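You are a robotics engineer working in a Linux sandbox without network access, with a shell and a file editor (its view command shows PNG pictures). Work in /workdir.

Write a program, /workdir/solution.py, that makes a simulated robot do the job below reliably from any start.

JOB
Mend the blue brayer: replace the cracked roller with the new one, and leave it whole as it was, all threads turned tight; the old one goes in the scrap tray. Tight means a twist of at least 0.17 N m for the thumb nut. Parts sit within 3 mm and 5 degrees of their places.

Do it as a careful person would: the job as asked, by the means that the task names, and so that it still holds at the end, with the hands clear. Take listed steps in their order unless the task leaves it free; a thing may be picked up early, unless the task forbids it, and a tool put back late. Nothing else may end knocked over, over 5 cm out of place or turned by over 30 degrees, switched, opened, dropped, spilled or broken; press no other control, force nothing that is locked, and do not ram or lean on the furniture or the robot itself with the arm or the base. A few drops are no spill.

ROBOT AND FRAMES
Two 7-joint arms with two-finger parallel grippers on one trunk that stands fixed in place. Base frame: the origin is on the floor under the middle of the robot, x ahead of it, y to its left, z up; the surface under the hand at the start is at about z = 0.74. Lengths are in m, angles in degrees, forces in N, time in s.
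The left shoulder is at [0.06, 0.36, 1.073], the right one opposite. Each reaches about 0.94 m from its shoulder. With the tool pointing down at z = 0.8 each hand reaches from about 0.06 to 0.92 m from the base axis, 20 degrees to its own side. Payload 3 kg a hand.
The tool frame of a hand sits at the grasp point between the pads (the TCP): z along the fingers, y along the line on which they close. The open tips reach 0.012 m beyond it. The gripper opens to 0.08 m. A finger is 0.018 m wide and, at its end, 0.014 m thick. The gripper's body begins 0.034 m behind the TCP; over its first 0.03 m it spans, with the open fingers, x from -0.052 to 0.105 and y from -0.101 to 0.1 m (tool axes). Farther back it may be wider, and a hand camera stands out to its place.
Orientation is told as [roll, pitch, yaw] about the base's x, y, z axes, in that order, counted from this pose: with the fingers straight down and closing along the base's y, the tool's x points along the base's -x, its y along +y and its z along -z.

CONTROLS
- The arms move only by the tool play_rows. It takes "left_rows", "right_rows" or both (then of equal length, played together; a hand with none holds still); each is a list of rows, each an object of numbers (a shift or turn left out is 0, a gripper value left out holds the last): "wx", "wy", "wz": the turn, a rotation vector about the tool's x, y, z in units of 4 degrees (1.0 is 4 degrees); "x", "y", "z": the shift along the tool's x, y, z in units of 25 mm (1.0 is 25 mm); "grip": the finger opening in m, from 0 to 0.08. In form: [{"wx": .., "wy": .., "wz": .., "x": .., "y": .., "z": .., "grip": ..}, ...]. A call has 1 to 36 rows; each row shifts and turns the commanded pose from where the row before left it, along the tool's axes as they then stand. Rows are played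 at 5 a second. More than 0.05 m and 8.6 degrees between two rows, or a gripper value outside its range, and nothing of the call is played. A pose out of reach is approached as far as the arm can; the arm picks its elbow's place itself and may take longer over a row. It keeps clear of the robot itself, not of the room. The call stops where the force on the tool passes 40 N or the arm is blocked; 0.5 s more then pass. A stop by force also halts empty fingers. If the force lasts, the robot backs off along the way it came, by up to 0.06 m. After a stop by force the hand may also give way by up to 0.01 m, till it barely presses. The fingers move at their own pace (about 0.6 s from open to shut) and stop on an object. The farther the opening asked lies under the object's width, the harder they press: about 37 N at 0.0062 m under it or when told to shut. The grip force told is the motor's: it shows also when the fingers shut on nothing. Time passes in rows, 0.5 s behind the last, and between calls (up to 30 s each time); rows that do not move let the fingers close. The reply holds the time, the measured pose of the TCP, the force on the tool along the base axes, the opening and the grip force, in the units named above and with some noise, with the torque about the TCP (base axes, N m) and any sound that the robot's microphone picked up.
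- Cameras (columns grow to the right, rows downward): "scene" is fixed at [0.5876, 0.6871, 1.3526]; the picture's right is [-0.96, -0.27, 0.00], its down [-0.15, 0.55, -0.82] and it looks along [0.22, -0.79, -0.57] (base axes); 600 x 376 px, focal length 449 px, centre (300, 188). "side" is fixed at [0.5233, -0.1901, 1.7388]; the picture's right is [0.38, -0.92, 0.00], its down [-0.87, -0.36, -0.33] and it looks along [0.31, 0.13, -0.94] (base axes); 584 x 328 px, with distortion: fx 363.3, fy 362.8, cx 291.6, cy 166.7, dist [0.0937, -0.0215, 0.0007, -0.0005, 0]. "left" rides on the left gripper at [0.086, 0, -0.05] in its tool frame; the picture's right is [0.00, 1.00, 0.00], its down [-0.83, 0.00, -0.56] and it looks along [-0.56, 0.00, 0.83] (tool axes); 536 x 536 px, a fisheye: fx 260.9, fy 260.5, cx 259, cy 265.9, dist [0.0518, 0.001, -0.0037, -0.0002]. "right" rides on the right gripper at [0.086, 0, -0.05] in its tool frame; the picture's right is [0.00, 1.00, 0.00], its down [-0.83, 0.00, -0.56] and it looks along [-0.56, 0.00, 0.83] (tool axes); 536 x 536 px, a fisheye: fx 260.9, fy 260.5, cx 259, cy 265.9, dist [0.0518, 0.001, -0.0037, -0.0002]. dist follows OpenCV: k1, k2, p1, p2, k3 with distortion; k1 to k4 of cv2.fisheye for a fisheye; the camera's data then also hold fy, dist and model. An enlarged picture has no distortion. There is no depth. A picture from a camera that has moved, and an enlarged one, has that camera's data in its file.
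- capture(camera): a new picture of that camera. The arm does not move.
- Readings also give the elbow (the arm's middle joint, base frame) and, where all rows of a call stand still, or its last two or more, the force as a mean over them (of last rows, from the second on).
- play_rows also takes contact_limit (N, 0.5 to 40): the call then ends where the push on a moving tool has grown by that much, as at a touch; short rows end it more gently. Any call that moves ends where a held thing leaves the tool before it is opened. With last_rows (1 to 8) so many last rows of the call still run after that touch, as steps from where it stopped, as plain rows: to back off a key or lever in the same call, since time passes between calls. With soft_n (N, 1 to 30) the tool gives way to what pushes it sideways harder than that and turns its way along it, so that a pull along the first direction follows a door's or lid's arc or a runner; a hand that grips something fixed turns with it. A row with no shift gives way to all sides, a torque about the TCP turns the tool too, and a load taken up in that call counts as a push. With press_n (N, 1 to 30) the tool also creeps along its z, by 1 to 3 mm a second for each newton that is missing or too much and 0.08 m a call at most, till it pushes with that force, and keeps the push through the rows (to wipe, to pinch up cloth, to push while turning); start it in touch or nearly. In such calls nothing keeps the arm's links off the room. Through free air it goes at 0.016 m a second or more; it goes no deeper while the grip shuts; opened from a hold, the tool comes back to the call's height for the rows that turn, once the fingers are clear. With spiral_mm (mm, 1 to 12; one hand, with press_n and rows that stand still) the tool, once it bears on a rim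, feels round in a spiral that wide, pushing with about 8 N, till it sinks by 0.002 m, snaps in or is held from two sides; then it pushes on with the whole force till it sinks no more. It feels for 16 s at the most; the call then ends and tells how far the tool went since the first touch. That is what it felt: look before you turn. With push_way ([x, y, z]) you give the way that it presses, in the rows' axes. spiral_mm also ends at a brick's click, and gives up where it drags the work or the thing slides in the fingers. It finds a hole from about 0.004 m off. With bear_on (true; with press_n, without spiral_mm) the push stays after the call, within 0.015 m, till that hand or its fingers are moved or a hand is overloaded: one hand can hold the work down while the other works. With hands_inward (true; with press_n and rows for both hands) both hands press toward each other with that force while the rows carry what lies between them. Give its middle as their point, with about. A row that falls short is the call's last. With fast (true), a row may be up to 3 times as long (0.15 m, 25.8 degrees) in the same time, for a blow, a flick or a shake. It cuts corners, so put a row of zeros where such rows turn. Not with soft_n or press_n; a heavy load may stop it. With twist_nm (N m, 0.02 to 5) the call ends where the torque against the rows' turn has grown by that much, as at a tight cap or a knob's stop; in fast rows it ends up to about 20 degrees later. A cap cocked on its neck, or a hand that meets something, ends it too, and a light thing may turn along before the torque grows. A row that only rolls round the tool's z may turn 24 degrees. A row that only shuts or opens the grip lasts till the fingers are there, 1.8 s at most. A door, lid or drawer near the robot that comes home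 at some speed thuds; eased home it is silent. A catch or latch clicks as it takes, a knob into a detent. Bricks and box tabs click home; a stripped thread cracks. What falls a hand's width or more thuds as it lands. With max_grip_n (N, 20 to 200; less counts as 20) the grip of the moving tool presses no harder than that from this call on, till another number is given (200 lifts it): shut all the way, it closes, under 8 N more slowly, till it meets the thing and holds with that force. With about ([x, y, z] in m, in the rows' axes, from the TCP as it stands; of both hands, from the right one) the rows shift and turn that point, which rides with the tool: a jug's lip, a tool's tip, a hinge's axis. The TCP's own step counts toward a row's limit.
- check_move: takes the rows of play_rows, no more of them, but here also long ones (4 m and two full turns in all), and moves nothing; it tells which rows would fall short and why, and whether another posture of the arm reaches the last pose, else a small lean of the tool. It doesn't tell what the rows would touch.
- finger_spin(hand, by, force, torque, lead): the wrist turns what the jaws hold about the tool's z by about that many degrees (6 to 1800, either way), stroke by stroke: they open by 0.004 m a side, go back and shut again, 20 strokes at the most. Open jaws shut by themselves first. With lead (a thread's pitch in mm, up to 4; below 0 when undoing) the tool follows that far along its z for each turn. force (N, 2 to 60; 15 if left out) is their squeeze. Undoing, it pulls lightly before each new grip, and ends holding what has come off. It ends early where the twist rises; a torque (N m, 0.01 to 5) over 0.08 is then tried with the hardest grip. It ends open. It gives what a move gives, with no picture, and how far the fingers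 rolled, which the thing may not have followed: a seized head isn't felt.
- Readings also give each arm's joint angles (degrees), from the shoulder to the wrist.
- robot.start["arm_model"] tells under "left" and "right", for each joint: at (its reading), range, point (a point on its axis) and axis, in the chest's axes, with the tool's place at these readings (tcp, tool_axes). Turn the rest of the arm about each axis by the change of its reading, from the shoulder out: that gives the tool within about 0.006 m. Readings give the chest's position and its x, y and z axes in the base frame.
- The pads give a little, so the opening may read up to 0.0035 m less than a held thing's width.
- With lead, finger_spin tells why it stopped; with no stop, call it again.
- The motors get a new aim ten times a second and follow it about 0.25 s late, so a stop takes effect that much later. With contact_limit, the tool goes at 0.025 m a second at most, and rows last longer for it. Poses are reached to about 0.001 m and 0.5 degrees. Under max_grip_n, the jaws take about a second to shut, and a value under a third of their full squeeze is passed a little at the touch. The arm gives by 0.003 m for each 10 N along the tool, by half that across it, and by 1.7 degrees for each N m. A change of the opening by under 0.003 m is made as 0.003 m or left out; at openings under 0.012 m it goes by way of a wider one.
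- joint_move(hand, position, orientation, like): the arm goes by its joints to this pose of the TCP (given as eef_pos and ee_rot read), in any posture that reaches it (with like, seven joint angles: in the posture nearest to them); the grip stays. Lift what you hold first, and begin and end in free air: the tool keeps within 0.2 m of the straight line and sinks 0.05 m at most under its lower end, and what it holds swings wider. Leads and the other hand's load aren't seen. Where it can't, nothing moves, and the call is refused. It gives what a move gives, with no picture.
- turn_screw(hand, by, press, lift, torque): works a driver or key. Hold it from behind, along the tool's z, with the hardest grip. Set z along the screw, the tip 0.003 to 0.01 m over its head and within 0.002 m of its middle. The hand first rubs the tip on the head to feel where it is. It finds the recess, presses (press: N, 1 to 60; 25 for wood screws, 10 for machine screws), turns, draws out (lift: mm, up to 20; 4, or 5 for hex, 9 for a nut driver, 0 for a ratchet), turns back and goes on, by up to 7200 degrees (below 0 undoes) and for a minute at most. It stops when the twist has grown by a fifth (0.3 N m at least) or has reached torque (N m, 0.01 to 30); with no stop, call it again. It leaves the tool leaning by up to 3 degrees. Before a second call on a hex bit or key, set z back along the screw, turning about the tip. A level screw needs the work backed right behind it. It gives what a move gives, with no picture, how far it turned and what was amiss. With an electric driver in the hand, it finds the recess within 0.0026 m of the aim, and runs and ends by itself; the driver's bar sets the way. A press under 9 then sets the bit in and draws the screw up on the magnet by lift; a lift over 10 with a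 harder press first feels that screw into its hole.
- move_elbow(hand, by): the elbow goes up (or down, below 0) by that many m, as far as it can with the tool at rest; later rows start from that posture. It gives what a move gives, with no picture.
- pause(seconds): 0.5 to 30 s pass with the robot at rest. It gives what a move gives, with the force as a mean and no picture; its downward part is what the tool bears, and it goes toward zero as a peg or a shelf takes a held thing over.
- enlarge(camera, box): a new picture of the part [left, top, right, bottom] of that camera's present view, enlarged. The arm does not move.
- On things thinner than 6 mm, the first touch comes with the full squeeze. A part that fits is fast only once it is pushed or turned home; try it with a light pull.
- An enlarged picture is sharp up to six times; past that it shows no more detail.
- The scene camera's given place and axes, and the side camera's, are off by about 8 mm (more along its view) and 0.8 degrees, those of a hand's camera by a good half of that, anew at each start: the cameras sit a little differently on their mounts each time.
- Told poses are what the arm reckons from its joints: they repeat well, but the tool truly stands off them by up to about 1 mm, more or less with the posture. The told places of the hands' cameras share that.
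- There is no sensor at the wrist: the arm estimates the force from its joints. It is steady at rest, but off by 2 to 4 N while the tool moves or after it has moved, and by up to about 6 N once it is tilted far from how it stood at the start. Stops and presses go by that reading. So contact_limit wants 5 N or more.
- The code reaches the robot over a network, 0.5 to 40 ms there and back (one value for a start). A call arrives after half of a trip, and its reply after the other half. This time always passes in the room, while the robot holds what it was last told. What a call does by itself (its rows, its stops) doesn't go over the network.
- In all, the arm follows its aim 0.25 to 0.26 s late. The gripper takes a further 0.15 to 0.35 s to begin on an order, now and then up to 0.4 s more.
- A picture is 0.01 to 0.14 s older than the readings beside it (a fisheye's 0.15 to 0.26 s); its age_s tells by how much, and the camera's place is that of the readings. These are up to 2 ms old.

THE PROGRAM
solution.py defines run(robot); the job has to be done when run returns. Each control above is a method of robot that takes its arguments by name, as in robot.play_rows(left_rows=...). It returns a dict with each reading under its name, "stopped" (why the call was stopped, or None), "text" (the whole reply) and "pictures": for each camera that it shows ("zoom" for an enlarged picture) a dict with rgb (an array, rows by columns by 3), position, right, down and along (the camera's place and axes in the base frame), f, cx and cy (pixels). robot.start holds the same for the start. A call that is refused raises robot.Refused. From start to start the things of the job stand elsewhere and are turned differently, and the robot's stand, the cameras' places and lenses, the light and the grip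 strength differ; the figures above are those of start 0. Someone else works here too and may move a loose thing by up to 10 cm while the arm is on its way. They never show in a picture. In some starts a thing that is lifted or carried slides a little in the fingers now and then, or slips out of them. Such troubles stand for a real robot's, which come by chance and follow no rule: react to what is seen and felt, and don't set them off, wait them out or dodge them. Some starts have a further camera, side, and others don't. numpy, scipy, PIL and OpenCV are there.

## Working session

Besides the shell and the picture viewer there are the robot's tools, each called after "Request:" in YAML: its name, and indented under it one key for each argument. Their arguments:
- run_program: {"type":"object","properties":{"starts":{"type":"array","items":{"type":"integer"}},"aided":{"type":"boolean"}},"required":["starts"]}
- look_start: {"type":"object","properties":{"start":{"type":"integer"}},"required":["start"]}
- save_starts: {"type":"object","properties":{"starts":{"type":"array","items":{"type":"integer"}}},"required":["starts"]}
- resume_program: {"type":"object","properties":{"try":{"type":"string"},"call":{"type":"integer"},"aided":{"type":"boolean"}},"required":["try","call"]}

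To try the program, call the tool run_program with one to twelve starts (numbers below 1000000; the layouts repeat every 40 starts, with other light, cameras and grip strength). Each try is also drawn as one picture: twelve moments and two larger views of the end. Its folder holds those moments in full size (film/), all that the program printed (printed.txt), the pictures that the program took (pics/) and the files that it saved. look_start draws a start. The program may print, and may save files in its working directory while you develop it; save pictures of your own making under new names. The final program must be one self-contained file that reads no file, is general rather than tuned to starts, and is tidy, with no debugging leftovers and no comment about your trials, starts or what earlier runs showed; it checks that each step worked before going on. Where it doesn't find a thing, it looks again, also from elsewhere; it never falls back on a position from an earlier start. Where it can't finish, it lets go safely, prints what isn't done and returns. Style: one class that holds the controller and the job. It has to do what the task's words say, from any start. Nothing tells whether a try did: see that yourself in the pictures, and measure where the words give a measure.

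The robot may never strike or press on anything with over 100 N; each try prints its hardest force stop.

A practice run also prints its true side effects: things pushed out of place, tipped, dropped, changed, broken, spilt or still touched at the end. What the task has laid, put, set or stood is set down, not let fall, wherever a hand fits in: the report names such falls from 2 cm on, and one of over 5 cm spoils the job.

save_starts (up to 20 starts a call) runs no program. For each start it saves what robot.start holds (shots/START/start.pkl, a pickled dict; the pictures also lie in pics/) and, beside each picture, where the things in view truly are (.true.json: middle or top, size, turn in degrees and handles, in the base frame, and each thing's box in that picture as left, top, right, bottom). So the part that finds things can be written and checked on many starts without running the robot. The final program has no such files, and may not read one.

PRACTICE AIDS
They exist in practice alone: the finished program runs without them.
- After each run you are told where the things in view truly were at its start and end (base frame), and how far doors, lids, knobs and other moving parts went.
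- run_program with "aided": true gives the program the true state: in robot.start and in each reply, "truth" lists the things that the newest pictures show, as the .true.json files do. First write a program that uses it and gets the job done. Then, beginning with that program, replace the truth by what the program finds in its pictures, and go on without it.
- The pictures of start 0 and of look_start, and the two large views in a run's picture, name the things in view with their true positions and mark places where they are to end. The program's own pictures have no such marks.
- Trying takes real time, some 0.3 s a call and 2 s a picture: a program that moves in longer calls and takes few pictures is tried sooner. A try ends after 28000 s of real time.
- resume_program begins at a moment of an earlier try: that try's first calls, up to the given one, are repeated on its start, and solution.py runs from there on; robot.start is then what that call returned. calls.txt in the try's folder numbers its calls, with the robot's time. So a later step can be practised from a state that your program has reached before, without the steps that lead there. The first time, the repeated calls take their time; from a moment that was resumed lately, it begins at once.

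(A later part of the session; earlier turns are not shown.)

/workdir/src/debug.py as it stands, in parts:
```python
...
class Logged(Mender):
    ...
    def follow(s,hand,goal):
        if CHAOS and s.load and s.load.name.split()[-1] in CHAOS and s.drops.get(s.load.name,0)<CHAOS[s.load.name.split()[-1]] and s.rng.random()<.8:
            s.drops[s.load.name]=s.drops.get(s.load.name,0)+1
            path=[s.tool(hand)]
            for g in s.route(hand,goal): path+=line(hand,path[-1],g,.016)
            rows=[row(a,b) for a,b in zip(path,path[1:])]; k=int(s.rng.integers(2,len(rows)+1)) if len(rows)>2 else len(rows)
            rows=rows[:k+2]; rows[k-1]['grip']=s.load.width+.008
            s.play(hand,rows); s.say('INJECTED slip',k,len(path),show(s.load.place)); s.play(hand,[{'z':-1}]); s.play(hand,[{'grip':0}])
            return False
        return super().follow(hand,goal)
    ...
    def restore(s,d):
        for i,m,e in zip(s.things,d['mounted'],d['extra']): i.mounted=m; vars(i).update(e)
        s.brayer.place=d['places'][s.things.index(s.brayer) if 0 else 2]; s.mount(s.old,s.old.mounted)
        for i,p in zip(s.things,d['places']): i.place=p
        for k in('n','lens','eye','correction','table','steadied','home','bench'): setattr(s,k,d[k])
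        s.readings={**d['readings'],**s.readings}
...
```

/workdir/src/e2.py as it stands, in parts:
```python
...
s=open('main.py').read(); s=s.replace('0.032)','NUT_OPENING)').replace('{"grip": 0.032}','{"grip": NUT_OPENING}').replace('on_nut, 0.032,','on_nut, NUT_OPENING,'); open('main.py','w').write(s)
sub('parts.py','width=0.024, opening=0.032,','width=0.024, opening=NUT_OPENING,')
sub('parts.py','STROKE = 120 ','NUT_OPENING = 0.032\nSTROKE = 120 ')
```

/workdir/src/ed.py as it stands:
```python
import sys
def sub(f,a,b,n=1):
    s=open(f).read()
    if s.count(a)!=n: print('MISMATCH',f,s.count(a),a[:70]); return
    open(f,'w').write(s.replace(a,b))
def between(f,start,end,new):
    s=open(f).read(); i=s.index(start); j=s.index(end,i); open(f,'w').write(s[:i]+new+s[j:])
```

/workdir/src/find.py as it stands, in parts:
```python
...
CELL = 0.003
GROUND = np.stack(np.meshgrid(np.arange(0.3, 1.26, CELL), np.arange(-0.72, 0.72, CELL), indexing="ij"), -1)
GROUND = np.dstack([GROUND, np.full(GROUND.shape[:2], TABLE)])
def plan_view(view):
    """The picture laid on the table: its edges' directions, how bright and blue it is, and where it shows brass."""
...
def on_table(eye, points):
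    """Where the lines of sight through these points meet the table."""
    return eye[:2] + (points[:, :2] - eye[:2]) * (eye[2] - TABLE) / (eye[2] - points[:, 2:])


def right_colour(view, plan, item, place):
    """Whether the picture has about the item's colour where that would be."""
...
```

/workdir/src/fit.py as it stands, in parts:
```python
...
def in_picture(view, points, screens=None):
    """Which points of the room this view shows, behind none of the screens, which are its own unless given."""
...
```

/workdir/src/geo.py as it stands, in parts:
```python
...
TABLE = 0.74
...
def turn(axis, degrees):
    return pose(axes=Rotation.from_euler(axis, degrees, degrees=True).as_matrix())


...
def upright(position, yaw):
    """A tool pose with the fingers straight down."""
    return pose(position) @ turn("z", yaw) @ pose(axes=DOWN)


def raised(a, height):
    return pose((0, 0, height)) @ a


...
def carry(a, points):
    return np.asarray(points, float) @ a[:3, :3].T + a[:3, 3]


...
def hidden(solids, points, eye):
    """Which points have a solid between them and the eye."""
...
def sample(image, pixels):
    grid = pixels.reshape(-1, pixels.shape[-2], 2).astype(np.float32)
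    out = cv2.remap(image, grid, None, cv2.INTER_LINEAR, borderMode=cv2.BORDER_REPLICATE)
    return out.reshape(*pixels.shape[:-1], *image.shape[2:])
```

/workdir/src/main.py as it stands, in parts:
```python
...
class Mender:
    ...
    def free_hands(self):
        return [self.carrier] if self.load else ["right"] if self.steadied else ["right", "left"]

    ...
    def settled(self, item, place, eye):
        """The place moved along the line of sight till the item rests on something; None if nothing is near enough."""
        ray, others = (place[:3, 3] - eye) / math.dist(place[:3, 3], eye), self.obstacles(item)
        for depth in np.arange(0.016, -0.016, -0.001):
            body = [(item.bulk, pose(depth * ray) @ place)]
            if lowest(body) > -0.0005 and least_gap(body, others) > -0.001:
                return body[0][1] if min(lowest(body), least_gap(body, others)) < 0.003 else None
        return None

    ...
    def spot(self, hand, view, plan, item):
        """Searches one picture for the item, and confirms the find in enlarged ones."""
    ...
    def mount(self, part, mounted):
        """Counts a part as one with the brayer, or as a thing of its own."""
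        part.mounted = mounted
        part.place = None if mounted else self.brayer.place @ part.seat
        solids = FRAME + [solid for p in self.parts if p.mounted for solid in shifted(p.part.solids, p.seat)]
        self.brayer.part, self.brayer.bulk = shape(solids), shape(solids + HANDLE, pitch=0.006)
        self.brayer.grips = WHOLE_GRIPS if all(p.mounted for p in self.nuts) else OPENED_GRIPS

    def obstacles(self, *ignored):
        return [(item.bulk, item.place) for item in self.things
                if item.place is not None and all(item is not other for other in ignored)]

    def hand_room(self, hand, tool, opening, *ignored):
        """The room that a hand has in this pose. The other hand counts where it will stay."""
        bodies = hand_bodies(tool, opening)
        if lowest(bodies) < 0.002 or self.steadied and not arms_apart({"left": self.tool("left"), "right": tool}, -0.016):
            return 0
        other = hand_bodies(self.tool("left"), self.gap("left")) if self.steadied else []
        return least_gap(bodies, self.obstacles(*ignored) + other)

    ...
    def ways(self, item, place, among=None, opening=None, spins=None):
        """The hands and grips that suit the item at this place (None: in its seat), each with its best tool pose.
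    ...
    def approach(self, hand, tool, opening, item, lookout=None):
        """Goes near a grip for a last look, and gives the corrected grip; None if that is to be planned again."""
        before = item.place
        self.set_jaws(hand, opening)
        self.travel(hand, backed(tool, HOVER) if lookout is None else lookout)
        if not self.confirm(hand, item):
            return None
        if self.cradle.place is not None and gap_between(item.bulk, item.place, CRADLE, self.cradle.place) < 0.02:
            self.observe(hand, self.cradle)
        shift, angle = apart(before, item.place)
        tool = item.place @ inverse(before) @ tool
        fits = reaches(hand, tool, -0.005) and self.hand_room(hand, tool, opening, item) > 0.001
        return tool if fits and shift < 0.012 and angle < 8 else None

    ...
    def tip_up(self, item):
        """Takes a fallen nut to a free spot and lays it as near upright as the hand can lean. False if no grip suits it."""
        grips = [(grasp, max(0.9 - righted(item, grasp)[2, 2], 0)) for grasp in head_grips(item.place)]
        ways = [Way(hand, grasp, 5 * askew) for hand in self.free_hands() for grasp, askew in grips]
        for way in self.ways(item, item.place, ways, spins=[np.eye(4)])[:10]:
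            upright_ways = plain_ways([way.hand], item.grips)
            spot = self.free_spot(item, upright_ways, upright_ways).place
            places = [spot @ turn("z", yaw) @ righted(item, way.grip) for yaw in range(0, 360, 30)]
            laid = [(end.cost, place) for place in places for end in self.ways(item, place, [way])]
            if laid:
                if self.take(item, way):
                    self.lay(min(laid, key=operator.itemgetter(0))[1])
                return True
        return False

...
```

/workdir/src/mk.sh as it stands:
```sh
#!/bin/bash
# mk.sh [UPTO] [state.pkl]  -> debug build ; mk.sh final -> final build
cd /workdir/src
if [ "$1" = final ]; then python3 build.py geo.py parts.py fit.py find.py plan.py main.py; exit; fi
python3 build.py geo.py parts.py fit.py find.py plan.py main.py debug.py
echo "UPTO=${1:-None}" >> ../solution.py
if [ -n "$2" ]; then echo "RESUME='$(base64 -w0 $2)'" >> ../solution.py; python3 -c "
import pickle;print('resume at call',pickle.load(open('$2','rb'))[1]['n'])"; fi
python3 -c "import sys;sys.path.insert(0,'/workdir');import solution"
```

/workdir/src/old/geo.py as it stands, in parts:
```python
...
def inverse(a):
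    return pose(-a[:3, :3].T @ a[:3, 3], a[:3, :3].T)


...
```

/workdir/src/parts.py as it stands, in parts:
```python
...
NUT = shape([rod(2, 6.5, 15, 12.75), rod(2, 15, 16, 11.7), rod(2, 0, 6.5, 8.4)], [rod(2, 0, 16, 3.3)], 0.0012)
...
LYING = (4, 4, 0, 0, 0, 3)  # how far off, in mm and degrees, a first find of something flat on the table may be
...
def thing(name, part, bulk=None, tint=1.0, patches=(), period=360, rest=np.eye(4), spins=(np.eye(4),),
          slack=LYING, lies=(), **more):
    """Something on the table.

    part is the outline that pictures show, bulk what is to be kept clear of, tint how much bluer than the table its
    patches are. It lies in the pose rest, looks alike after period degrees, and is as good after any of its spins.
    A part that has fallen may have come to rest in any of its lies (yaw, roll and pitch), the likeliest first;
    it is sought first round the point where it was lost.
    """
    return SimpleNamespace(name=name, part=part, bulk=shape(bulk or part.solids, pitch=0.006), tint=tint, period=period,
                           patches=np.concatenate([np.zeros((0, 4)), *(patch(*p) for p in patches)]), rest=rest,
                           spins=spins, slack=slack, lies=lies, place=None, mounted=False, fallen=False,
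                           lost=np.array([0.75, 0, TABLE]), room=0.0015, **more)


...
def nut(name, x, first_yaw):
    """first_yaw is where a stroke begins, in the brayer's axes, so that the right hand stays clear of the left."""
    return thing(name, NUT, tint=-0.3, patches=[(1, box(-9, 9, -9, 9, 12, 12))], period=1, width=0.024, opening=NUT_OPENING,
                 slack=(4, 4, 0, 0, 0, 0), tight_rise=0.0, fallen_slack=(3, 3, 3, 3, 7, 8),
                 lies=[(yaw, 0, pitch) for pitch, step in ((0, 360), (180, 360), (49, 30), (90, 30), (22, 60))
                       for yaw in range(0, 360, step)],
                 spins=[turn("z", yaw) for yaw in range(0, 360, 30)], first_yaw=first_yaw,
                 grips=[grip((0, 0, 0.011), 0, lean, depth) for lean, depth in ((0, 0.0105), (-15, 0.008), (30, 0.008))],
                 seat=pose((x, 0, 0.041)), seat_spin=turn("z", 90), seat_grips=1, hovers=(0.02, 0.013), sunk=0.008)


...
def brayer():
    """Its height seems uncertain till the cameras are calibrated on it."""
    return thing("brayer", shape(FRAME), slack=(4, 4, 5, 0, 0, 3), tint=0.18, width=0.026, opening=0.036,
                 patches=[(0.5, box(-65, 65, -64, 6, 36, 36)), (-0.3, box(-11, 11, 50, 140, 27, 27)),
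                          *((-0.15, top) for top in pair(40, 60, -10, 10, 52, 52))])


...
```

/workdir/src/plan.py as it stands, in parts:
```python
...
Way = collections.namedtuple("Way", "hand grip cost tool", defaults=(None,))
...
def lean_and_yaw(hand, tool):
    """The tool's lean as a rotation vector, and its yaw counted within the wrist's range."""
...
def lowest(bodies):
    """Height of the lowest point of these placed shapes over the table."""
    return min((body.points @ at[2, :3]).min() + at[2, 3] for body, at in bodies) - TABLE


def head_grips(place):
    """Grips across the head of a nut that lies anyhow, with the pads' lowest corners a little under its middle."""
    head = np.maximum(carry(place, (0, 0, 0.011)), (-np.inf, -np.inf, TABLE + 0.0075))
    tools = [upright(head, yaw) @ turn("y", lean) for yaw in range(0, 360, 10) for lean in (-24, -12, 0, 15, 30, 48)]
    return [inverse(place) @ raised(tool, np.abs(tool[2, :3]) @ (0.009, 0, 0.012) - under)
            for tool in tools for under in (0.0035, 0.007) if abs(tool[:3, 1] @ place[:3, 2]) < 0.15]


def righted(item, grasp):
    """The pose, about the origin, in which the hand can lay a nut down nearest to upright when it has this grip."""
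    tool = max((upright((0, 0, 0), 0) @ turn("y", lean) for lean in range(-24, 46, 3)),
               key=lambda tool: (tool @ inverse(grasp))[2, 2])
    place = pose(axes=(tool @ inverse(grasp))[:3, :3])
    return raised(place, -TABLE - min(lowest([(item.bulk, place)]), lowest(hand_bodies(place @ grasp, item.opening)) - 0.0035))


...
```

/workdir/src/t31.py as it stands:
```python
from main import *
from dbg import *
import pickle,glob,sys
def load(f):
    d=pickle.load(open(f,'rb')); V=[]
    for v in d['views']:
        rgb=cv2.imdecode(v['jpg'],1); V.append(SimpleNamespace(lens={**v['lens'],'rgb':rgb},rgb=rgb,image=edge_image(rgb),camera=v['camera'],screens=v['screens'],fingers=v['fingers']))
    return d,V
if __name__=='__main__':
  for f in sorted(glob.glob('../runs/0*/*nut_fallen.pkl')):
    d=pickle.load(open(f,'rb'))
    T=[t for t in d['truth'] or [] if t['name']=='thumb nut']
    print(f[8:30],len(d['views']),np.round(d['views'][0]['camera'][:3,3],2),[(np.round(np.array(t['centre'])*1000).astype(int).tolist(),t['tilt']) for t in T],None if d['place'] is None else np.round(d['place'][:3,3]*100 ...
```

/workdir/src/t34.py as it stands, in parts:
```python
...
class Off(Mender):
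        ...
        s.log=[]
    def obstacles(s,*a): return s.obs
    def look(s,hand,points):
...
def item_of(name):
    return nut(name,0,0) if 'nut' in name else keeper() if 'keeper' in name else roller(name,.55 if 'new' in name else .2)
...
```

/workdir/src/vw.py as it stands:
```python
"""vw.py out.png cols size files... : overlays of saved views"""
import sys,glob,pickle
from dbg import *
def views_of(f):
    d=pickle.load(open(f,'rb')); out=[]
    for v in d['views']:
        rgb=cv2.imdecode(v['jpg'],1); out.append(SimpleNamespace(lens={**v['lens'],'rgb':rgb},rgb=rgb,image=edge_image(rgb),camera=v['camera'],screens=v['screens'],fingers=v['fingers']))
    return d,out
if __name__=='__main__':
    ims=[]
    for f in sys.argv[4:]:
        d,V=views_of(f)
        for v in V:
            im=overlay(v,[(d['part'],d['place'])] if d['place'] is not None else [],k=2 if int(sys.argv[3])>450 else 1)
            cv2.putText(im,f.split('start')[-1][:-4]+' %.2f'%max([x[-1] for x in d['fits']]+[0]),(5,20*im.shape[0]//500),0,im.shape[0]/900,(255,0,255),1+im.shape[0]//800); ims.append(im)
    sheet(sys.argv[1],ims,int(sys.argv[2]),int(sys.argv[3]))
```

```bash
cd /workdir/src; cat > e3.py <<'E'
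from ed import *
between('find.py','def right_colour','def search','''def right_colour(view, plan, item, place):
    """Whether the picture has about the item's colour where that would be."""
    eye = plan.camera[:3, 3]
    if item.part is NUT:
        return hidden(NUT.solids, carry(inverse(place), GROUND[plan.brass]), carry(inverse(place), eye)).sum() > 5
    points = carry(place, item.patches[item.patches[:, 3] > 0, :3])
    cells = (on_table(eye, points[in_picture(view, points)]) - GROUND[0, 0, :2]) / CELL
    return len(cells) > 10 and 0.3 < np.median(sample(plan.blue, cells[None, :, ::-1])) / item.tint < 2.6


''')
E
python3 e3.py; export OMP_NUM_THREADS=1 OPENBLAS_NUM_THREADS=1; (python3 t34.py 241/v028 245/v087 247/v03[0-9] 247/v04 247/v05  > /tmp/a.txt 2>&1 &  python3 t34.py 249/v02 249/v03 249/v04 256/ > /tmp/b.txt 2>&1; wait); cat /tmp/a.txt /tmp/b.txt | cut -c1-200; python3 vw.py ../view/a.png 4 400 ../runs/033_start256/v026*fallen.pkl ../runs/033_start256/v030*fallen.pkl
```

```text
241/v028 [] => ([636, 19, 748], 1) [638  40 804]p0.28 [637   7 752]p0.72
245/v087 [([722, -17, 795], 22)] => ([722, -17, 796], 21) [718 -23 803]p0.79 [740  -2 752]p0.09
247/v030 [([835, 180, 752], 90)] => ([847, -298, 805], 44) [ 846 -295  806]p0.58 [ 875 -307  775]p0.49 [830 173 752]z0.44
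247/v032 [([835, 180, 752], 90)] => ([835, 179, 753], 90) [ 840 -228  765]z0.46 [831 177 761]z0.75 [838 176 752]z0.75
247/v034 [([835, 180, 752], 90)] => False [ 841 -314  802]z0.38 [ 875 -305  771]z0.34
247/v036 [([835, 180, 752], 90)] => ([834, 178, 752], 90) [845 164 752]z0.68 [887 134 752]p0.17 [880 238 752]p0.06
247/v043 [([835, 180, 752], 90)] => ([836, 179, 753], 90) [ 870 -317  777]z0.62 [837 177 752]z0.62 [ 835 -238  769]p0.58
247/v048 [([835, 180, 752], 90)] => ([834, 179, 754], 89) [832 172 752]z0.65
247/v050 [([835, 180, 752], 90)] => False 
247/v052 [([835, 180, 752], 90)] => ([872, -310, 777], 46) [ 846 -294  806]p0.55 [ 875 -306  774]p0.56 [831 173 752]z0.50
247/v054 [([835, 180, 752], 90)] => ([835, 178, 753], 90) [831 177 761]z0.75 [838 176 752]z0.75 [ 835 -237  765]z0.52
247/v056 [([835, 180, 752], 90)] => False [ 842 -314  801]z0.41 [ 875 -306  771]z0.39
249/v026 [([737, -192, 805], 0)] => False 
249/v030 [([737, -192, 805], 0)] => ([738, -191, 804], 0) [ 750 -190  808]z0.80 [ 766 -181  782]z0.00 [ 787 -171  752]z0.41 [ 811 -355  779]p0.52
249/v033 [([737, -192, 805], 0)] => ([736, -192, 804], 0) [ 725 -194  808]z0.63 [ 712 -192  792]z0.51 [ 681 -186  752]z0.37
249/v035 [([737, -192, 805], 0)] => False 
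249/v039 [([737, -192, 805], 0)] => ([740, -192, 804], 6) [ 749 -195  808]z0.70 [ 763 -195  781]z0.00 [ 780 -194  752]z0.46
249/v044 [([732, -193, 805], 0)] => False [ 722 -195  808]z0.51 [ 710 -192  794]z0.50 [ 674 -184  752]z0.42
249/v046 [([732, -193, 805], 0)] => ([732, -192, 804], 0) [ 722 -183  808]z0.72 [ 714 -168  787]z0.51
249/v048 [([732, -193, 805], 0)] => ([764, -192, 751], 29) [ 764 -202  759]p0.80 [ 747 -202  792]p0.52 [ 768 -202  752]p0.80 [ 740 -202  808]p0.80
256/v026 [([696, -19, 748], 180)] => ([696, -19, 748], 179) [674  -5 803]p0.48 [693 -24 760]p0.62 [697 -27 752]p0.62
256/v030 [([696, -19, 748], 180)] => False 
```

View /workdir/view/a.png

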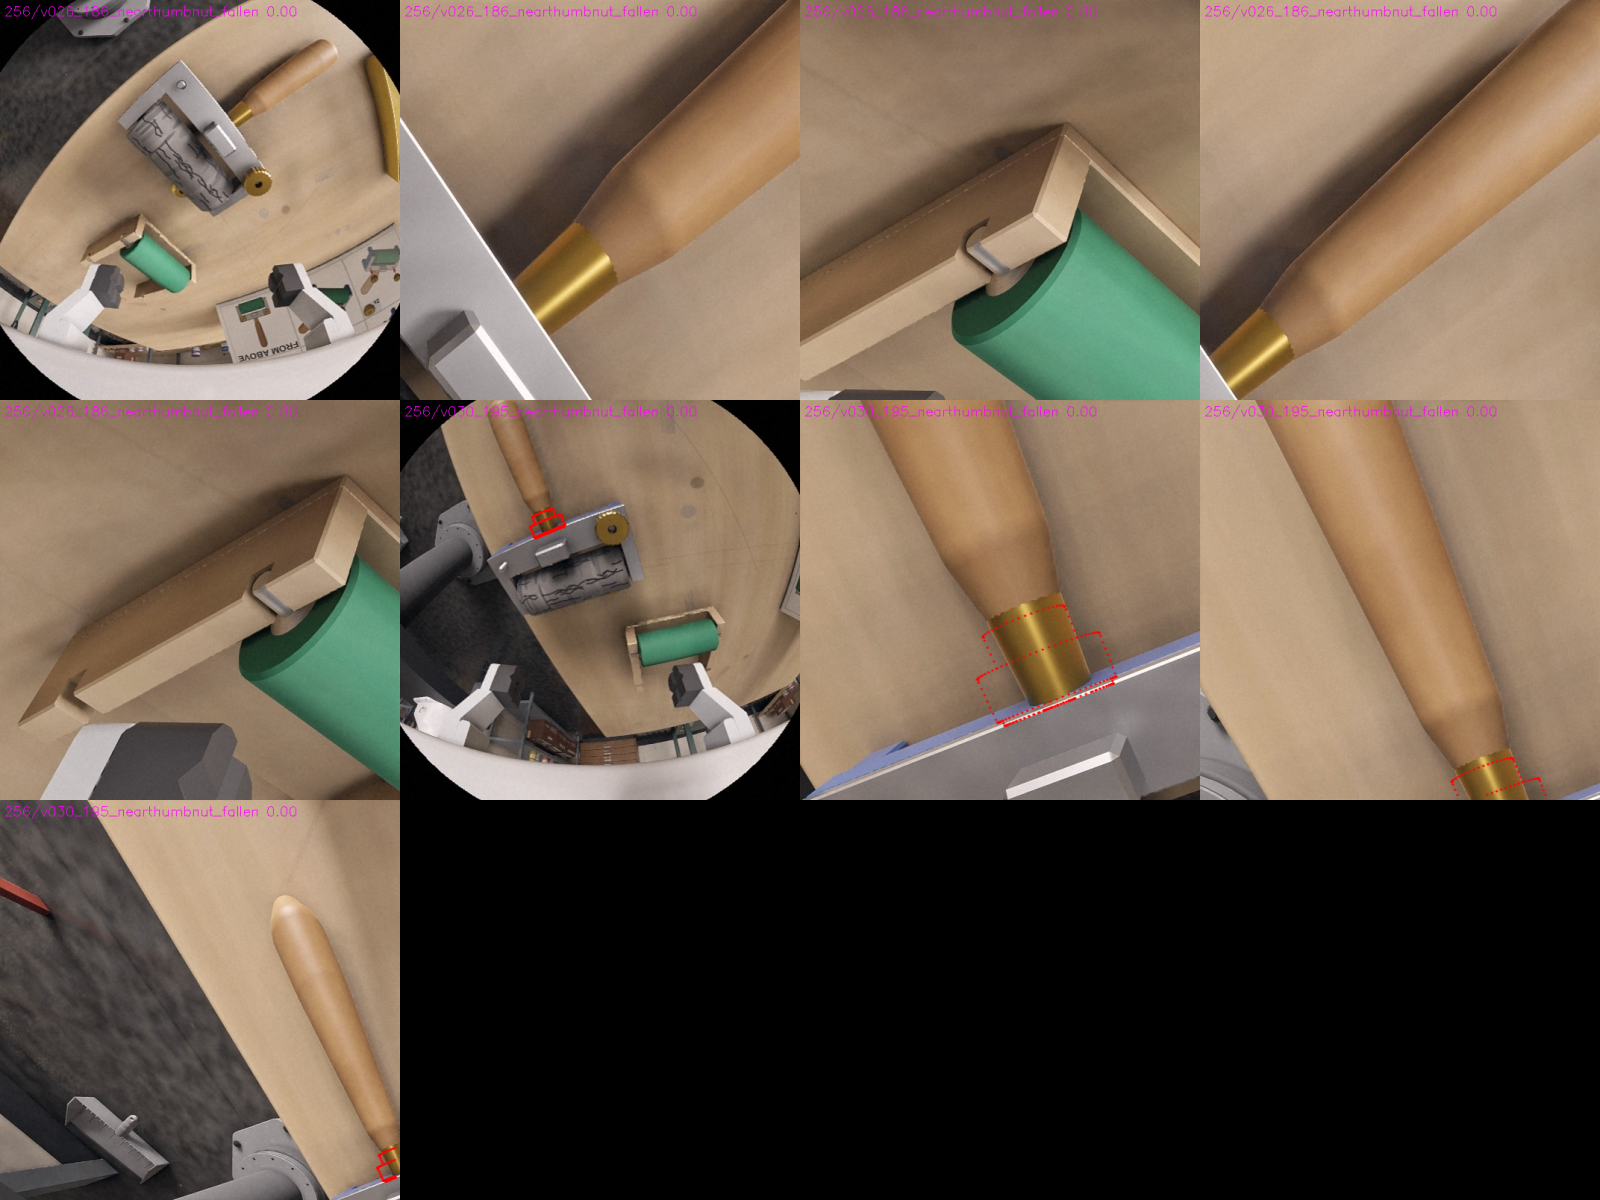

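```bash
cd /workdir/src; python3 - <<'E'
from ed import *
sub('main.py','math.dist(place[:3, 3], eye), self.obstacles(item)','math.dist(place[:3, 3], eye), self.obstacles(item, self.board)')
sub('t34.py','def obstacles(s,*a): return s.obs','def obstacles(s,*a): return s.obs[len(a)>1:]')
E
cat > t38.py <<'E'
from t34 import *
from debug import Logged,show
import debug
class P(Mender):
    def take(s,item,way): s.out='take %s lean %.0f'%(way.hand,np.degrees(np.linalg.norm(lean_and_yaw(way.hand,way.tool)[0]))); s.out+=' room %.1f'%(1000*s.hand_room(way.hand,way.tool,item.opening,item)); return True
    def lay(s,p): s.out+=' lay tilt %.0f up %.1f at %s'%(math.degrees(math.acos(min(1,p[2,2]))),1000*lowest([(s.nuts[0].bulk,p)]),np.round(p[:2,3],2))
for f in sys.argv[1:]:
    f=glob.glob('../runs/033_start'+f+'*_fallen.pkl')[0]; d,V=load(f); it=item_of(d['name']); it.fallen=True; it.lost=d['extra']['lost']
    Off(d,V,it).spot('right',V[0],plan_view(V[0]),it)
    st=pickle.load(open(f.rsplit('/',1)[0]+'/state02.pkl','rb'))[1]
    m=P(SimpleNamespace(start={})); Logged.restore(m,st); m.steadied=False; m.mount(m.nuts[0],False); m.nuts[0].place=it.place; m.out=''
    t=time.process_time(); ok=m.tip_up(m.nuts[0])
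    print(f.split('start')[1][:8],'tilt %.0f'%math.degrees(math.acos(it.place[2,2])),np.round((inverse(m.brayer.place)@it.place@[0,0,.008,1])[:3]*1000),'normal',len(m.ways(m.nuts[0],it.place)),ok,m.out,'cpu %.1f'%(time.process_time()-t))
E
export OMP_NUM_THREADS=1 OPENBLAS_NUM_THREADS=1; (python3 t38.py 241/v033 242/v057 244/v029 245/v037 245/v092 246/ 247/v032 > /tmp/a.txt 2>&1 &  python3 t38.py 249/v030 250/ 252/v035 254/ 255/v036 255/v052 256/v026 > /tmp/b.txt 2>&1; wait); cat /tmp/a.txt /tmp/b.txt | cut -c1-200
```

```text
241/v033 tilt 178 [ -4. -75.   8.] normal 0 True take right lean 12 room 2.7 lay tilt 121 up 0.0 at [ 0.6 -0. ] cpu 6.1
242/v057 tilt 2 [ 23. -15.  49.] normal 0 False  cpu 1.8
244/v029 tilt 60 [26. -7. 52.] normal 0 False  cpu 0.2
245/v037 tilt 91 [ -38. -187.   13.] normal 0 True take right lean 12 room 10.3 lay tilt 34 up 0.1 at [ 0.7 -0.2] cpu 0.4
245/v092 tilt 22 [ 41. -25.  56.] normal 4 True take left lean 24 room 6.9 lay tilt 1 up 0.0 at [ 0.6 -0.1] cpu 1.2
246/v027 tilt 89 [20.  2. 54.] normal 0 True take right lean 24 room 3.4 lay tilt 20 up 2.2 at [ 0.6 -0.4] cpu 3.6
247/v032 tilt 90 [ 76. 278.  13.] normal 0 False  cpu 0.0
249/v030 tilt 0 [53. -5. 64.] normal 3 True take right lean 0 room 7.7 lay tilt 0 up 0.0 at [ 0.8 -0.3] cpu 2.1
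250/v029 tilt 87 [25. 80. 13.] normal 0 False  cpu 0.2
252/v035 tilt 91 [46. 20. 13.] normal 0 False  cpu 0.1
254/v029 tilt 178 [-105.  -18.    9.] normal 0 True take left lean 0 room 1.6 lay tilt 134 up 0.0 at [ 0.6 -0.2] cpu 3.8
255/v036 tilt 178 [  13. -206.    8.] normal 0 True take right lean 24 room 13.4 lay tilt 110 up 1.4 at [ 0.6 -0.3] cpu 1.3
255/v052 tilt 24 [ 13. -23.  54.] normal 0 True take left lean 12 room 2.1 lay tilt 1 up 0.0 at [ 0.6 -0.2] cpu 1.2
256/v026 tilt 179 [ 32. -72.   8.] normal 0 False  cpu 2.1
```

```bash
cd /workdir/src; python3 - <<'E'
from ed import *
between('plan.py','def head_grips','def righted','''def head_grips(place):
    """Grips across the head of a nut that lies anyhow, each with how far down the head's sides the pads come."""
    head = carry(place, (0, 0, 0.011))
    top = max(head[2] + 0.004 * abs(place[2, 2]), TABLE + 0.0095)
    tools = [upright((*head[:2], top), yaw) @ turn("y", lean) for yaw in range(0, 360, 10) for lean in (-24, -12, 0, 15, 30, 48)]
    return [(inverse(place) @ raised(tool, np.abs(tool[2, :3]) @ (0.009, 0, 0.012) - bite), bite)
            for tool in tools for bite in (0.003, 0.0055, 0.009) if abs(tool[:3, 1] @ place[:3, 2]) < 0.2]


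''')
sub('main.py','''        grips = [(grasp, max(0.9 - righted(item, grasp)[2, 2], 0)) for grasp in head_grips(item.place)]
        ways = [Way(hand, grasp, 5 * askew) for hand in self.free_hands() for grasp, askew in grips]
''','''        grips = [(grasp, 8 * max(0.9 - righted(item, grasp)[2, 2], 0) + 0.004 / bite) for grasp, bite in head_grips(item.place)]
        ways = [Way(hand, *costed) for hand in self.free_hands() for costed in grips]
''')
sub('main.py','self.hand_room(hand, tool, opening, item) > 0.001','self.hand_room(hand, tool, opening, item) > item.room - 0.0005')
sub('parts.py','slack=LYING, lies=(), **more','slack=LYING, lies=(), room=0.0015, **more')
sub('parts.py','TABLE]), room=0.0015, **more','TABLE]), room=room, **more')
sub('parts.py','tight_rise=0.0, fallen_slack','tight_rise=0.0, room=0.0005, fallen_slack')
E
export OMP_NUM_THREADS=1 OPENBLAS_NUM_THREADS=1; (python3 t38.py 241/v033 242/v057 244/v029 245/v037 245/v092 246/ 247/v032 > /tmp/a.txt 2>&1 &  python3 t38.py 249/v030 250/ 252/v035 254/ 255/v036 255/v052 256/v026 > /tmp/b.txt 2>&1; wait); cat /tmp/a.txt /tmp/b.txt | cut -c1-200
```

```text
241/v033 tilt 178 [ -4. -75.   8.] normal 0 True take right lean 12 room 2.7 lay tilt 121 up 0.0 at [ 0.6 -0. ] cpu 7.7
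242/v057 tilt 2 [ 23. -15.  49.] normal 0 False  cpu 2.3
244/v029 tilt 60 [26. -7. 52.] normal 0 False  cpu 0.3
245/v037 tilt 91 [ -38. -187.   13.] normal 0 True take right lean 12 room 4.9 lay tilt 34 up 3.1 at [ 0.7 -0.2] cpu 0.5
245/v092 tilt 22 [ 41. -25.  56.] normal 5 True take left lean 12 room 4.4 lay tilt 1 up 0.0 at [ 0.6 -0.1] cpu 1.5
246/v027 tilt 89 [20.  2. 54.] normal 0 True take right lean 24 room 0.8 lay tilt 20 up 4.2 at [ 0.6 -0.4] cpu 3.7
247/v032 tilt 90 [ 76. 278.  13.] normal 0 False  cpu 0.1
249/v030 tilt 0 [53. -5. 64.] normal 3 True take right lean 0 room 6.5 lay tilt 0 up 0.0 at [ 0.8 -0.3] cpu 2.5
250/v029 tilt 87 [25. 80. 13.] normal 0 False  cpu 0.3
252/v035 tilt 91 [46. 20. 13.] normal 0 False  cpu 0.2
254/v029 tilt 178 [-105.  -18.    9.] normal 0 True take left lean 0 room 1.6 lay tilt 134 up 0.0 at [ 0.6 -0.2] cpu 5.0
255/v036 tilt 178 [  13. -206.    8.] normal 0 True take left lean 48 room 11.7 lay tilt 107 up 1.6 at [ 0.6 -0.2] cpu 2.7
255/v052 tilt 24 [ 13. -23.  54.] normal 0 True take left lean 12 room 1.8 lay tilt 1 up 0.0 at [ 0.6 -0.2] cpu 2.0
256/v026 tilt 179 [ 32. -72.   8.] normal 0 False  cpu 3.6
```

```bash
cd /workdir/src; sed -i 's/for bite in (0.003, 0.0055, 0.009)/for bite in (0.002, 0.005, 0.009)/; ' plan.py; sed -i 's/+ 0.004 \/ bite)/+ 0.003 \/ bite)/' main.py; export OMP_NUM_THREADS=1 OPENBLAS_NUM_THREADS=1; python3 t38.py 242/v057 244/v029 255/v036 254/ | cut -c1-160; cat allmock.sh; bash allmock.sh 2>&1 | tail -45 | cut -c1-150
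```

```text
242/v057 tilt 2 [ 23. -15.  49.] normal 0 True take right lean 0 room 0.7 lay tilt 2 up 0.0 at [ 0.7 -0.2] cpu 3.5
244/v029 tilt 60 [26. -7. 52.] normal 0 False  cpu 0.3
255/v036 tilt 178 [  13. -206.    8.] normal 0 True take left lean 48 room 11.7 lay tilt 107 up 1.4 at [ 0.6 -0.2] cpu 2.3
254/v029 tilt 178 [-105.  -18.    9.] normal 0 True take left lean 12 room 0.7 lay tilt 124 up 0.0 at [ 0.6 -0.2] cpu 7.3
export OMP_NUM_THREADS=1 OPENBLAS_NUM_THREADS=1; cd /workdir/src; B=${1:-0}
(timeout 570 python3 mock.py $(seq $B $((B+19))) > m0.txt 2>&1 &  timeout 570 python3 mock.py $(seq $((B+20)) $((B+39))) > m1.txt 2>&1; wait); cat m0.txt m1.txt | sed 's/The brayer is mended.*/OK/; s/Not done.*//; s/0\.\([0-9][0-9]\)/\1/g; s/ calls [0-9]*//; s/ {}//; s/ front//' | awk '/^==/{printf "%s", $0; next}{print}' | tr -s ' ' > m.txt
echo "OK: $(grep -c OK m.txt) of $(grep -c == m.txt)"; grep -v OK m.txt | cut -c1-300; grep "reach" m.txt | cut -c1-300
OK: 40 of 40
```

```bash
cd /workdir/src; sed -i 's/and s.rng.random()<.8:/and s.rng.random()<.5:/' debug.py; ./mk.sh None; echo "CHAOS={'nut':3,'plate':3,'roller':2,'brayer':1}" >> ../solution.py
```

```text
(no output)
```

Request:
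run_program:
  starts: [281,282,283,284,285,287,290,291,293,296,298,300]
  aided: true

```text
start 281: the program ran to its end; ended at 1703 s after 1011 calls; force stops 0; side effects: none; picture: runs/034_start281/film.png
truly, at the start (base frame, m): brayer frame middle [0.679, 0.139, 0.766], turned -30.0 degrees; new roller middle [0.695, -0.121, 0.77], turned 14.0 degrees; keeper plate middle [0.647, 0.083, 0.786], turned -30.0 degrees; thumb nut middle [0.615, 0.127, 0.789], turned -30.0 degrees; thumb nut middle [0.702, 0.077, 0.789], turned -30.0 degrees; cracked roller middle [0.637, 0.066, 0.77], turned -30.0 degrees; scrap top [0.71, 0.35, 0.744], turned -87.0 degrees; scrap tray middle [0.71, 0.35, 0.755], turned -87.0 degrees; roller cradle middle [0.705, -0.16, 0.758], turned 14.0 degrees
truly, at the end (base frame, m): brayer frame middle [0.679, 0.138, 0.766], turned -30.0 degrees; new roller middle [0.638, 0.066, 0.77], turned -30.0 degrees; keeper plate middle [0.647, 0.083, 0.786], turned -30.0 degrees; thumb nut middle [0.615, 0.127, 0.789], turned 10.0 degrees; thumb nut middle [0.701, 0.077, 0.789], turned 10.0 degrees; cracked roller middle [0.709, 0.35, 0.766], turned 3.0 degrees; scrap top [0.71, 0.35, 0.744], turned -87.0 degrees; scrap tray middle [0.71, 0.35, 0.755], turned -87.0 degrees; roller cradle middle [0.703, -0.162, 0.758], turned 16.0 degrees
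done

start 282: the program ran to its end; ended at 1078 s after 629 calls; force stops 0; side effects: none; picture: runs/034_start282/film.png
truly, at the start (base frame, m): brayer frame middle [0.635, -0.133, 0.766], turned -5.0 degrees; new roller middle [0.82, -0.096, 0.762], turned 105.0 degrees; keeper plate middle [0.629, -0.197, 0.786], turned -5.0 degrees; thumb nut middle [0.581, -0.171, 0.789], turned -5.0 degrees; thumb nut middle [0.681, -0.179, 0.789], turned -5.0 degrees; cracked roller middle [0.628, -0.217, 0.77], turned -5.0 degrees; scrap top [0.71, 0.15, 0.744], turned -87.0 degrees; roller cradle middle [0.71, -0.39, 0.758], turned 0.0 degrees; scrap tray middle [0.71, 0.15, 0.755], turned -87.0 degrees
truly, at the end (base frame, m): brayer frame middle [0.641, -0.126, 0.766], turned -12.0 degrees; new roller middle [0.624, -0.209, 0.77], turned -12.0 degrees; keeper plate middle [0.629, -0.472, 0.77], turned 92.0 degrees; thumb nut middle [0.594, -0.476, 0.748], turned -93.0 degrees; thumb nut middle [0.575, -0.356, 0.748], turned -78.0 degrees; cracked roller middle [0.71, 0.15, 0.766], turned -177.0 degrees; scrap top [0.71, 0.15, 0.744], turned -87.0 degrees; roller cradle middle [0.713, -0.395, 0.758], turned 5.0 degrees; scrap tray middle [0.71, 0.15, 0.755], turned -87.0 degrees
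FAILED step 8 call 628 RuntimeError: the keeper plate is nowhere to be seen

start 283: the program ran to its end; ended at 1800 s after 1182 calls; force stops 0; side effects: none; picture: runs/034_start283/film.png
truly, at the start (base frame, m): brayer frame middle [0.79, -0.031, 0.766], turned -54.0 degrees; new roller middle [0.812, -0.368, 0.768], turned 105.0 degrees; keeper plate middle [0.738, -0.069, 0.786], turned -54.0 degrees; thumb nut middle [0.727, -0.015, 0.789], turned -54.0 degrees; thumb nut middle [0.785, -0.096, 0.789], turned -54.0 degrees; cracked roller middle [0.722, -0.08, 0.77], turned -54.0 degrees; scrap top [0.81, 0.2, 0.744], turned -87.0 degrees; scrap tray middle [0.81, 0.2, 0.755], turned -87.0 degrees
truly, at the end (base frame, m): brayer frame middle [0.695, -0.008, 0.766], turned 6.0 degrees; new roller middle [0.812, -0.368, 0.768], turned 105.0 degrees; keeper plate middle [0.734, -0.532, 0.75], turned 0.0 degrees; thumb nut middle [0.692, -0.25, 0.748], turned -100.0 degrees; thumb nut middle [0.753, -0.269, 0.748], turned -108.0 degrees; cracked roller middle [0.716, 0.052, 0.783], turned 177.0 degrees; scrap top [0.81, 0.2, 0.744], turned -87.0 degrees; roller cradle middle [0.816, -0.386, 0.758], turned 1.0 degrees; scrap tray middle [0.81, 0.2, 0.755], turned -87.0 degrees
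FAILED step 5 call 1181 RuntimeError: the cracked roller would not go where it belongs

start 284: the program ran to its end; ended at 1554 s after 898 calls; force stops 0; side effects: none; picture: runs/034_start284/film.png
truly, at the start (base frame, m): brayer frame middle [0.703, -0.113, 0.766], turned 4.0 degrees; new roller middle [0.751, -0.282, 0.762], turned -21.0 degrees; keeper plate middle [0.708, -0.178, 0.786], turned 4.0 degrees; thumb nut middle [0.656, -0.159, 0.789], turned 4.0 degrees; thumb nut middle [0.756, -0.152, 0.789], turned 4.0 degrees; cracked roller middle [0.709, -0.197, 0.77], turned 4.0 degrees; scrap top [0.71, 0.15, 0.744], turned -87.0 degrees; roller cradle middle [0.718, -0.388, 0.758], turned 16.0 degrees; scrap tray middle [0.71, 0.15, 0.755], turned -87.0 degrees
truly, at the end (base frame, m): brayer frame middle [0.704, -0.114, 0.766], turned 4.0 degrees; new roller middle [0.71, -0.197, 0.77], turned 4.0 degrees; keeper plate middle [0.709, -0.179, 0.786], turned 4.0 degrees; thumb nut middle [0.657, -0.159, 0.789], turned 41.0 degrees; thumb nut middle [0.756, -0.152, 0.789], turned -30.0 degrees; cracked roller middle [0.711, 0.15, 0.766], turned -177.0 degrees; scrap top [0.71, 0.15, 0.744], turned -87.0 degrees; roller cradle middle [0.718, -0.388, 0.758], turned 16.0 degrees; scrap tray middle [0.71, 0.15, 0.755], turned -87.0 degrees
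done

start 285: the program ran to its end; ended at 884 s after 463 calls; force stops 0; side effects: none; picture: runs/034_start285/film.png
truly, at the start (base frame, m): brayer frame middle [0.743, 0.037, 0.766], turned -23.0 degrees; new roller middle [0.691, -0.165, 0.762], turned 162.0 degrees; keeper plate middle [0.718, -0.022, 0.786], turned -23.0 degrees; thumb nut middle [0.681, 0.018, 0.789], turned -23.0 degrees; thumb nut middle [0.773, -0.021, 0.789], turned -23.0 degrees; cracked roller middle [0.711, -0.04, 0.77], turned -23.0 degrees; scrap top [0.76, 0.25, 0.744], turned -87.0 degrees; scrap tray middle [0.76, 0.25, 0.755], turned -87.0 degrees; roller cradle middle [0.76, -0.29, 0.758], turned 0.0 degrees
truly, at the end (base frame, m): brayer frame middle [0.664, 0.041, 0.766], turned 10.0 degrees; new roller middle [0.622, -0.156, 0.762], turned -90.0 degrees; keeper plate middle [0.686, -0.438, 0.75], turned 0.0 degrees; thumb nut middle [0.642, -0.276, 0.748], turned -128.0 degrees; thumb nut middle [0.644, -0.337, 0.748], turned -42.0 degrees; cracked roller middle [0.678, -0.042, 0.77], turned 10.0 degrees; scrap top [0.76, 0.25, 0.744], turned -87.0 degrees; roller cradle middle [0.76, -0.29, 0.758], turned 0.0 degrees; scrap tray middle [0.76, 0.25, 0.755], turned -87.0 degrees
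FAILED step 5 call 462 RuntimeError: the cracked roller would not be set aside

start 287: the program ran to its end; ended at 1259 s after 744 calls; force stops 0; side effects: none; picture: runs/034_start287/film.png
truly, at the start (base frame, m): brayer frame middle [0.771, -0.013, 0.766], turned 9.0 degrees; new roller middle [0.861, -0.261, 0.767], turned 61.0 degrees; keeper plate middle [0.78, -0.077, 0.786], turned 9.0 degrees; thumb nut middle [0.728, -0.062, 0.789], turned 9.0 degrees; thumb nut middle [0.826, -0.047, 0.789], turned 9.0 degrees; cracked roller middle [0.783, -0.096, 0.77], turned 9.0 degrees; scrap top [0.76, 0.25, 0.744], turned -87.0 degrees; scrap tray middle [0.76, 0.25, 0.755], turned -87.0 degrees; roller cradle middle [0.823, -0.321, 0.758], turned -26.0 degrees
truly, at the end (base frame, m): brayer frame middle [0.771, -0.012, 0.766], turned 9.0 degrees; new roller middle [0.784, -0.095, 0.77], turned 9.0 degrees; keeper plate middle [0.781, -0.076, 0.786], turned 9.0 degrees; thumb nut middle [0.728, -0.061, 0.789], turned 41.0 degrees; thumb nut middle [0.827, -0.046, 0.789], turned 7.0 degrees; cracked roller middle [0.761, 0.25, 0.766], turned -177.0 degrees; scrap top [0.76, 0.25, 0.744], turned -87.0 degrees; roller cradle middle [0.823, -0.321, 0.758], turned -26.0 degrees; scrap tray middle [0.76, 0.25, 0.755], turned -87.0 degrees
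done

start 290: the program ran to its end; ended at 928 s after 502 calls; force stops 0; side effects: none; picture: runs/034_start290/film.png
truly, at the start (base frame, m): brayer frame middle [0.662, -0.063, 0.766], turned 48.0 degrees; new roller middle [0.71, -0.279, 0.762], turned 15.0 degrees; keeper plate middle [0.71, -0.106, 0.786], turned 48.0 degrees; thumb nut middle [0.66, -0.128, 0.789], turned 48.0 degrees; thumb nut middle [0.727, -0.053, 0.789], turned 48.0 degrees; cracked roller middle [0.725, -0.119, 0.77], turned 48.0 degrees; scrap top [0.71, 0.15, 0.744], turned -87.0 degrees; roller cradle middle [0.71, -0.39, 0.758], turned 0.0 degrees; scrap tray middle [0.71, 0.15, 0.755], turned -87.0 degrees
truly, at the end (base frame, m): brayer frame middle [0.6, -0.046, 0.766], turned 4.0 degrees; new roller middle [0.606, -0.129, 0.77], turned 4.0 degrees; keeper plate middle [0.655, -0.528, 0.75], turned 0.0 degrees; thumb nut middle [0.594, -0.308, 0.748], turned -102.0 degrees; thumb nut middle [0.734, -0.167, 0.748], turned -15.0 degrees; cracked roller middle [0.712, 0.151, 0.766], turned 3.0 degrees; scrap top [0.71, 0.15, 0.744], turned -87.0 degrees; roller cradle middle [0.71, -0.39, 0.758], turned 0.0 degrees; scrap tray middle [0.71, 0.15, 0.755], turned -87.0 degrees
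FAILED step 7 call 501 RuntimeError: the new roller would not be set aside

start 291: the program ran to its end; ended at 1255 s after 731 calls; force stops 0; side effects: none; picture: runs/034_start291/film.png
truly, at the start (base frame, m): brayer frame middle [0.665, -0.076, 0.766], turned 41.0 degrees; new roller middle [0.838, 0.09, 0.762], turned -111.0 degrees; keeper plate middle [0.707, -0.125, 0.786], turned 41.0 degrees; thumb nut middle [0.655, -0.14, 0.789], turned 41.0 degrees; thumb nut middle [0.73, -0.075, 0.789], turned 41.0 degrees; cracked roller middle [0.72, -0.139, 0.77], turned 41.0 degrees; scrap top [0.71, 0.25, 0.744], turned -87.0 degrees; scrap tray middle [0.71, 0.25, 0.755], turned -87.0 degrees; roller cradle middle [0.71, -0.29, 0.758], turned 0.0 degrees
truly, at the end (base frame, m): brayer frame middle [0.693, -0.075, 0.766], turned -2.0 degrees; new roller middle [0.691, -0.159, 0.77], turned -2.0 degrees; keeper plate middle [0.691, -0.14, 0.786], turned -2.0 degrees; thumb nut middle [0.642, -0.115, 0.789], turned 16.0 degrees; thumb nut middle [0.748, -0.279, 0.757], turned -14.0 degrees; cracked roller middle [0.703, 0.241, 0.766], turned 177.0 degrees; scrap top [0.71, 0.251, 0.744], turned -87.0 degrees; roller cradle middle [0.71, -0.29, 0.758], turned 0.0 degrees; scrap tray middle [0.71, 0.251, 0.755], turned -87.0 degrees
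FAILED step 10 call 730 RuntimeError: the far thumb nut would not be set aside

start 293: the program ran to its end; ended at 1007 s after 586 calls; force stops 0; side effects: none; picture: runs/034_start293/film.png
truly, at the start (base frame, m): brayer frame middle [0.736, 0.05, 0.766], turned -27.0 degrees; new roller middle [0.709, -0.3, 0.768], turned 98.0 degrees; keeper plate middle [0.706, -0.008, 0.786], turned -27.0 degrees; thumb nut middle [0.672, 0.035, 0.789], turned -27.0 degrees; thumb nut middle [0.761, -0.01, 0.789], turned -27.0 degrees; cracked roller middle [0.697, -0.025, 0.77], turned -27.0 degrees; scrap top [0.71, 0.25, 0.744], turned -87.0 degrees; scrap tray middle [0.71, 0.25, 0.755], turned -87.0 degrees; roller cradle middle [0.733, -0.278, 0.758], turned 5.0 degrees
truly, at the end (base frame, m): brayer frame middle [0.614, 0.05, 0.766], turned 10.0 degrees; new roller middle [0.726, -0.244, 0.782], turned 163.0 degrees; keeper plate middle [0.606, -0.344, 0.767], turned 44.0 degrees; thumb nut middle [0.575, -0.127, 0.748], turned -68.0 degrees; thumb nut middle [0.714, -0.107, 0.748], turned 68.0 degrees; cracked roller middle [0.71, 0.249, 0.766], turned 3.0 degrees; scrap top [0.71, 0.25, 0.744], turned -87.0 degrees; roller cradle middle [0.733, -0.276, 0.758], turned 4.0 degrees; scrap tray middle [0.71, 0.25, 0.755], turned -87.0 degrees
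FAILED step 7 call 585 RuntimeError: the keeper plate is nowhere to be seen

start 296: the program ran to its end; ended at 1060 s after 648 calls; force stops 0; side effects: br nut0 on the floor; picture: runs/034_start296/film.png
truly, at the start (base frame, m): brayer frame middle [0.791, 0.069, 0.766], turned -64.0 degrees; new roller middle [0.763, -0.113, 0.77], turned -1.0 degrees; keeper plate middle [0.732, 0.041, 0.786], turned -64.0 degrees; thumb nut middle [0.731, 0.096, 0.789], turned -64.0 degrees; thumb nut middle [0.774, 0.005, 0.789], turned -64.0 degrees; cracked roller middle [0.715, 0.032, 0.77], turned -64.0 degrees; scrap top [0.76, 0.3, 0.744], turned -87.0 degrees; roller cradle middle [0.762, -0.153, 0.758], turned -1.0 degrees; scrap tray middle [0.76, 0.3, 0.755], turned -87.0 degrees
truly, at the end (base frame, m): brayer frame middle [0.654, 0.094, 0.766], turned 4.0 degrees; new roller middle [0.66, 0.011, 0.77], turned 4.0 degrees; keeper plate middle [0.659, 0.029, 0.786], turned 4.0 degrees; thumb nut middle [1.38, 1.584, 0.013], turned -117.0 degrees; thumb nut middle [0.645, -0.229, 0.748], turned -76.0 degrees; cracked roller middle [0.758, 0.318, 0.766], turned 2.0 degrees; scrap top [0.76, 0.301, 0.744], turned -87.0 degrees; scrap tray middle [0.76, 0.301, 0.755], turned -87.0 degrees; roller cradle middle [0.762, -0.154, 0.758], turned -1.0 degrees
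FAILED step 9 call 647 RuntimeError: the near thumb nut is nowhere to be seen

start 298: the program ran to its end; ended at 496 s after 289 calls; force stops 0; side effects: br nut0 on the floor; picture: runs/034_start298/film.png
truly, at the start (base frame, m): brayer frame middle [0.699, -0.146, 0.766], turned 6.0 degrees; new roller middle [0.878, -0.074, 0.762], turned 52.0 degrees; keeper plate middle [0.705, -0.21, 0.786], turned 6.0 degrees; thumb nut middle [0.653, -0.192, 0.789], turned 6.0 degrees; thumb nut middle [0.753, -0.183, 0.789], turned 6.0 degrees; cracked roller middle [0.707, -0.229, 0.77], turned 6.0 degrees; scrap top [0.81, 0.2, 0.744], turned -87.0 degrees; roller cradle middle [0.81, -0.34, 0.758], turned 0.0 degrees; scrap tray middle [0.81, 0.2, 0.755], turned -87.0 degrees
truly, at the end (base frame, m): 
FAILED step 2 call 288 RuntimeError: the near thumb nut is nowhere to be seen

start 300: the program ran to its end; ended at 1728 s after 1017 calls; force stops 0; side effects: none; picture: runs/034_start300/film.png
truly, at the start (base frame, m): brayer frame middle [0.76, -0.094, 0.766], turned 31.0 degrees; new roller middle [0.899, -0.327, 0.77], turned -19.0 degrees; keeper plate middle [0.793, -0.15, 0.786], turned 31.0 degrees; thumb nut middle [0.739, -0.156, 0.789], turned 31.0 degrees; thumb nut middle [0.825, -0.105, 0.789], turned 31.0 degrees; cracked roller middle [0.803, -0.166, 0.77], turned 31.0 degrees; scrap top [0.81, 0.2, 0.744], turned -87.0 degrees; scrap tray middle [0.81, 0.2, 0.755], turned -87.0 degrees
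truly, at the end (base frame, m): brayer frame middle [0.76, -0.094, 0.766], turned 31.0 degrees; new roller middle [0.803, -0.166, 0.77], turned 31.0 degrees; keeper plate middle [0.793, -0.148, 0.786], turned 31.0 degrees; thumb nut middle [0.738, -0.155, 0.789], turned 19.0 degrees; thumb nut middle [0.824, -0.104, 0.789], turned -32.0 degrees; cracked roller middle [0.811, 0.2, 0.766], turned -177.0 degrees; scrap top [0.81, 0.2, 0.744], turned -87.0 degrees; roller cradle middle [0.886, -0.364, 0.758], turned -19.0 degrees; scrap tray middle [0.81, 0.2, 0.755], turned -87.0 degrees
done
```

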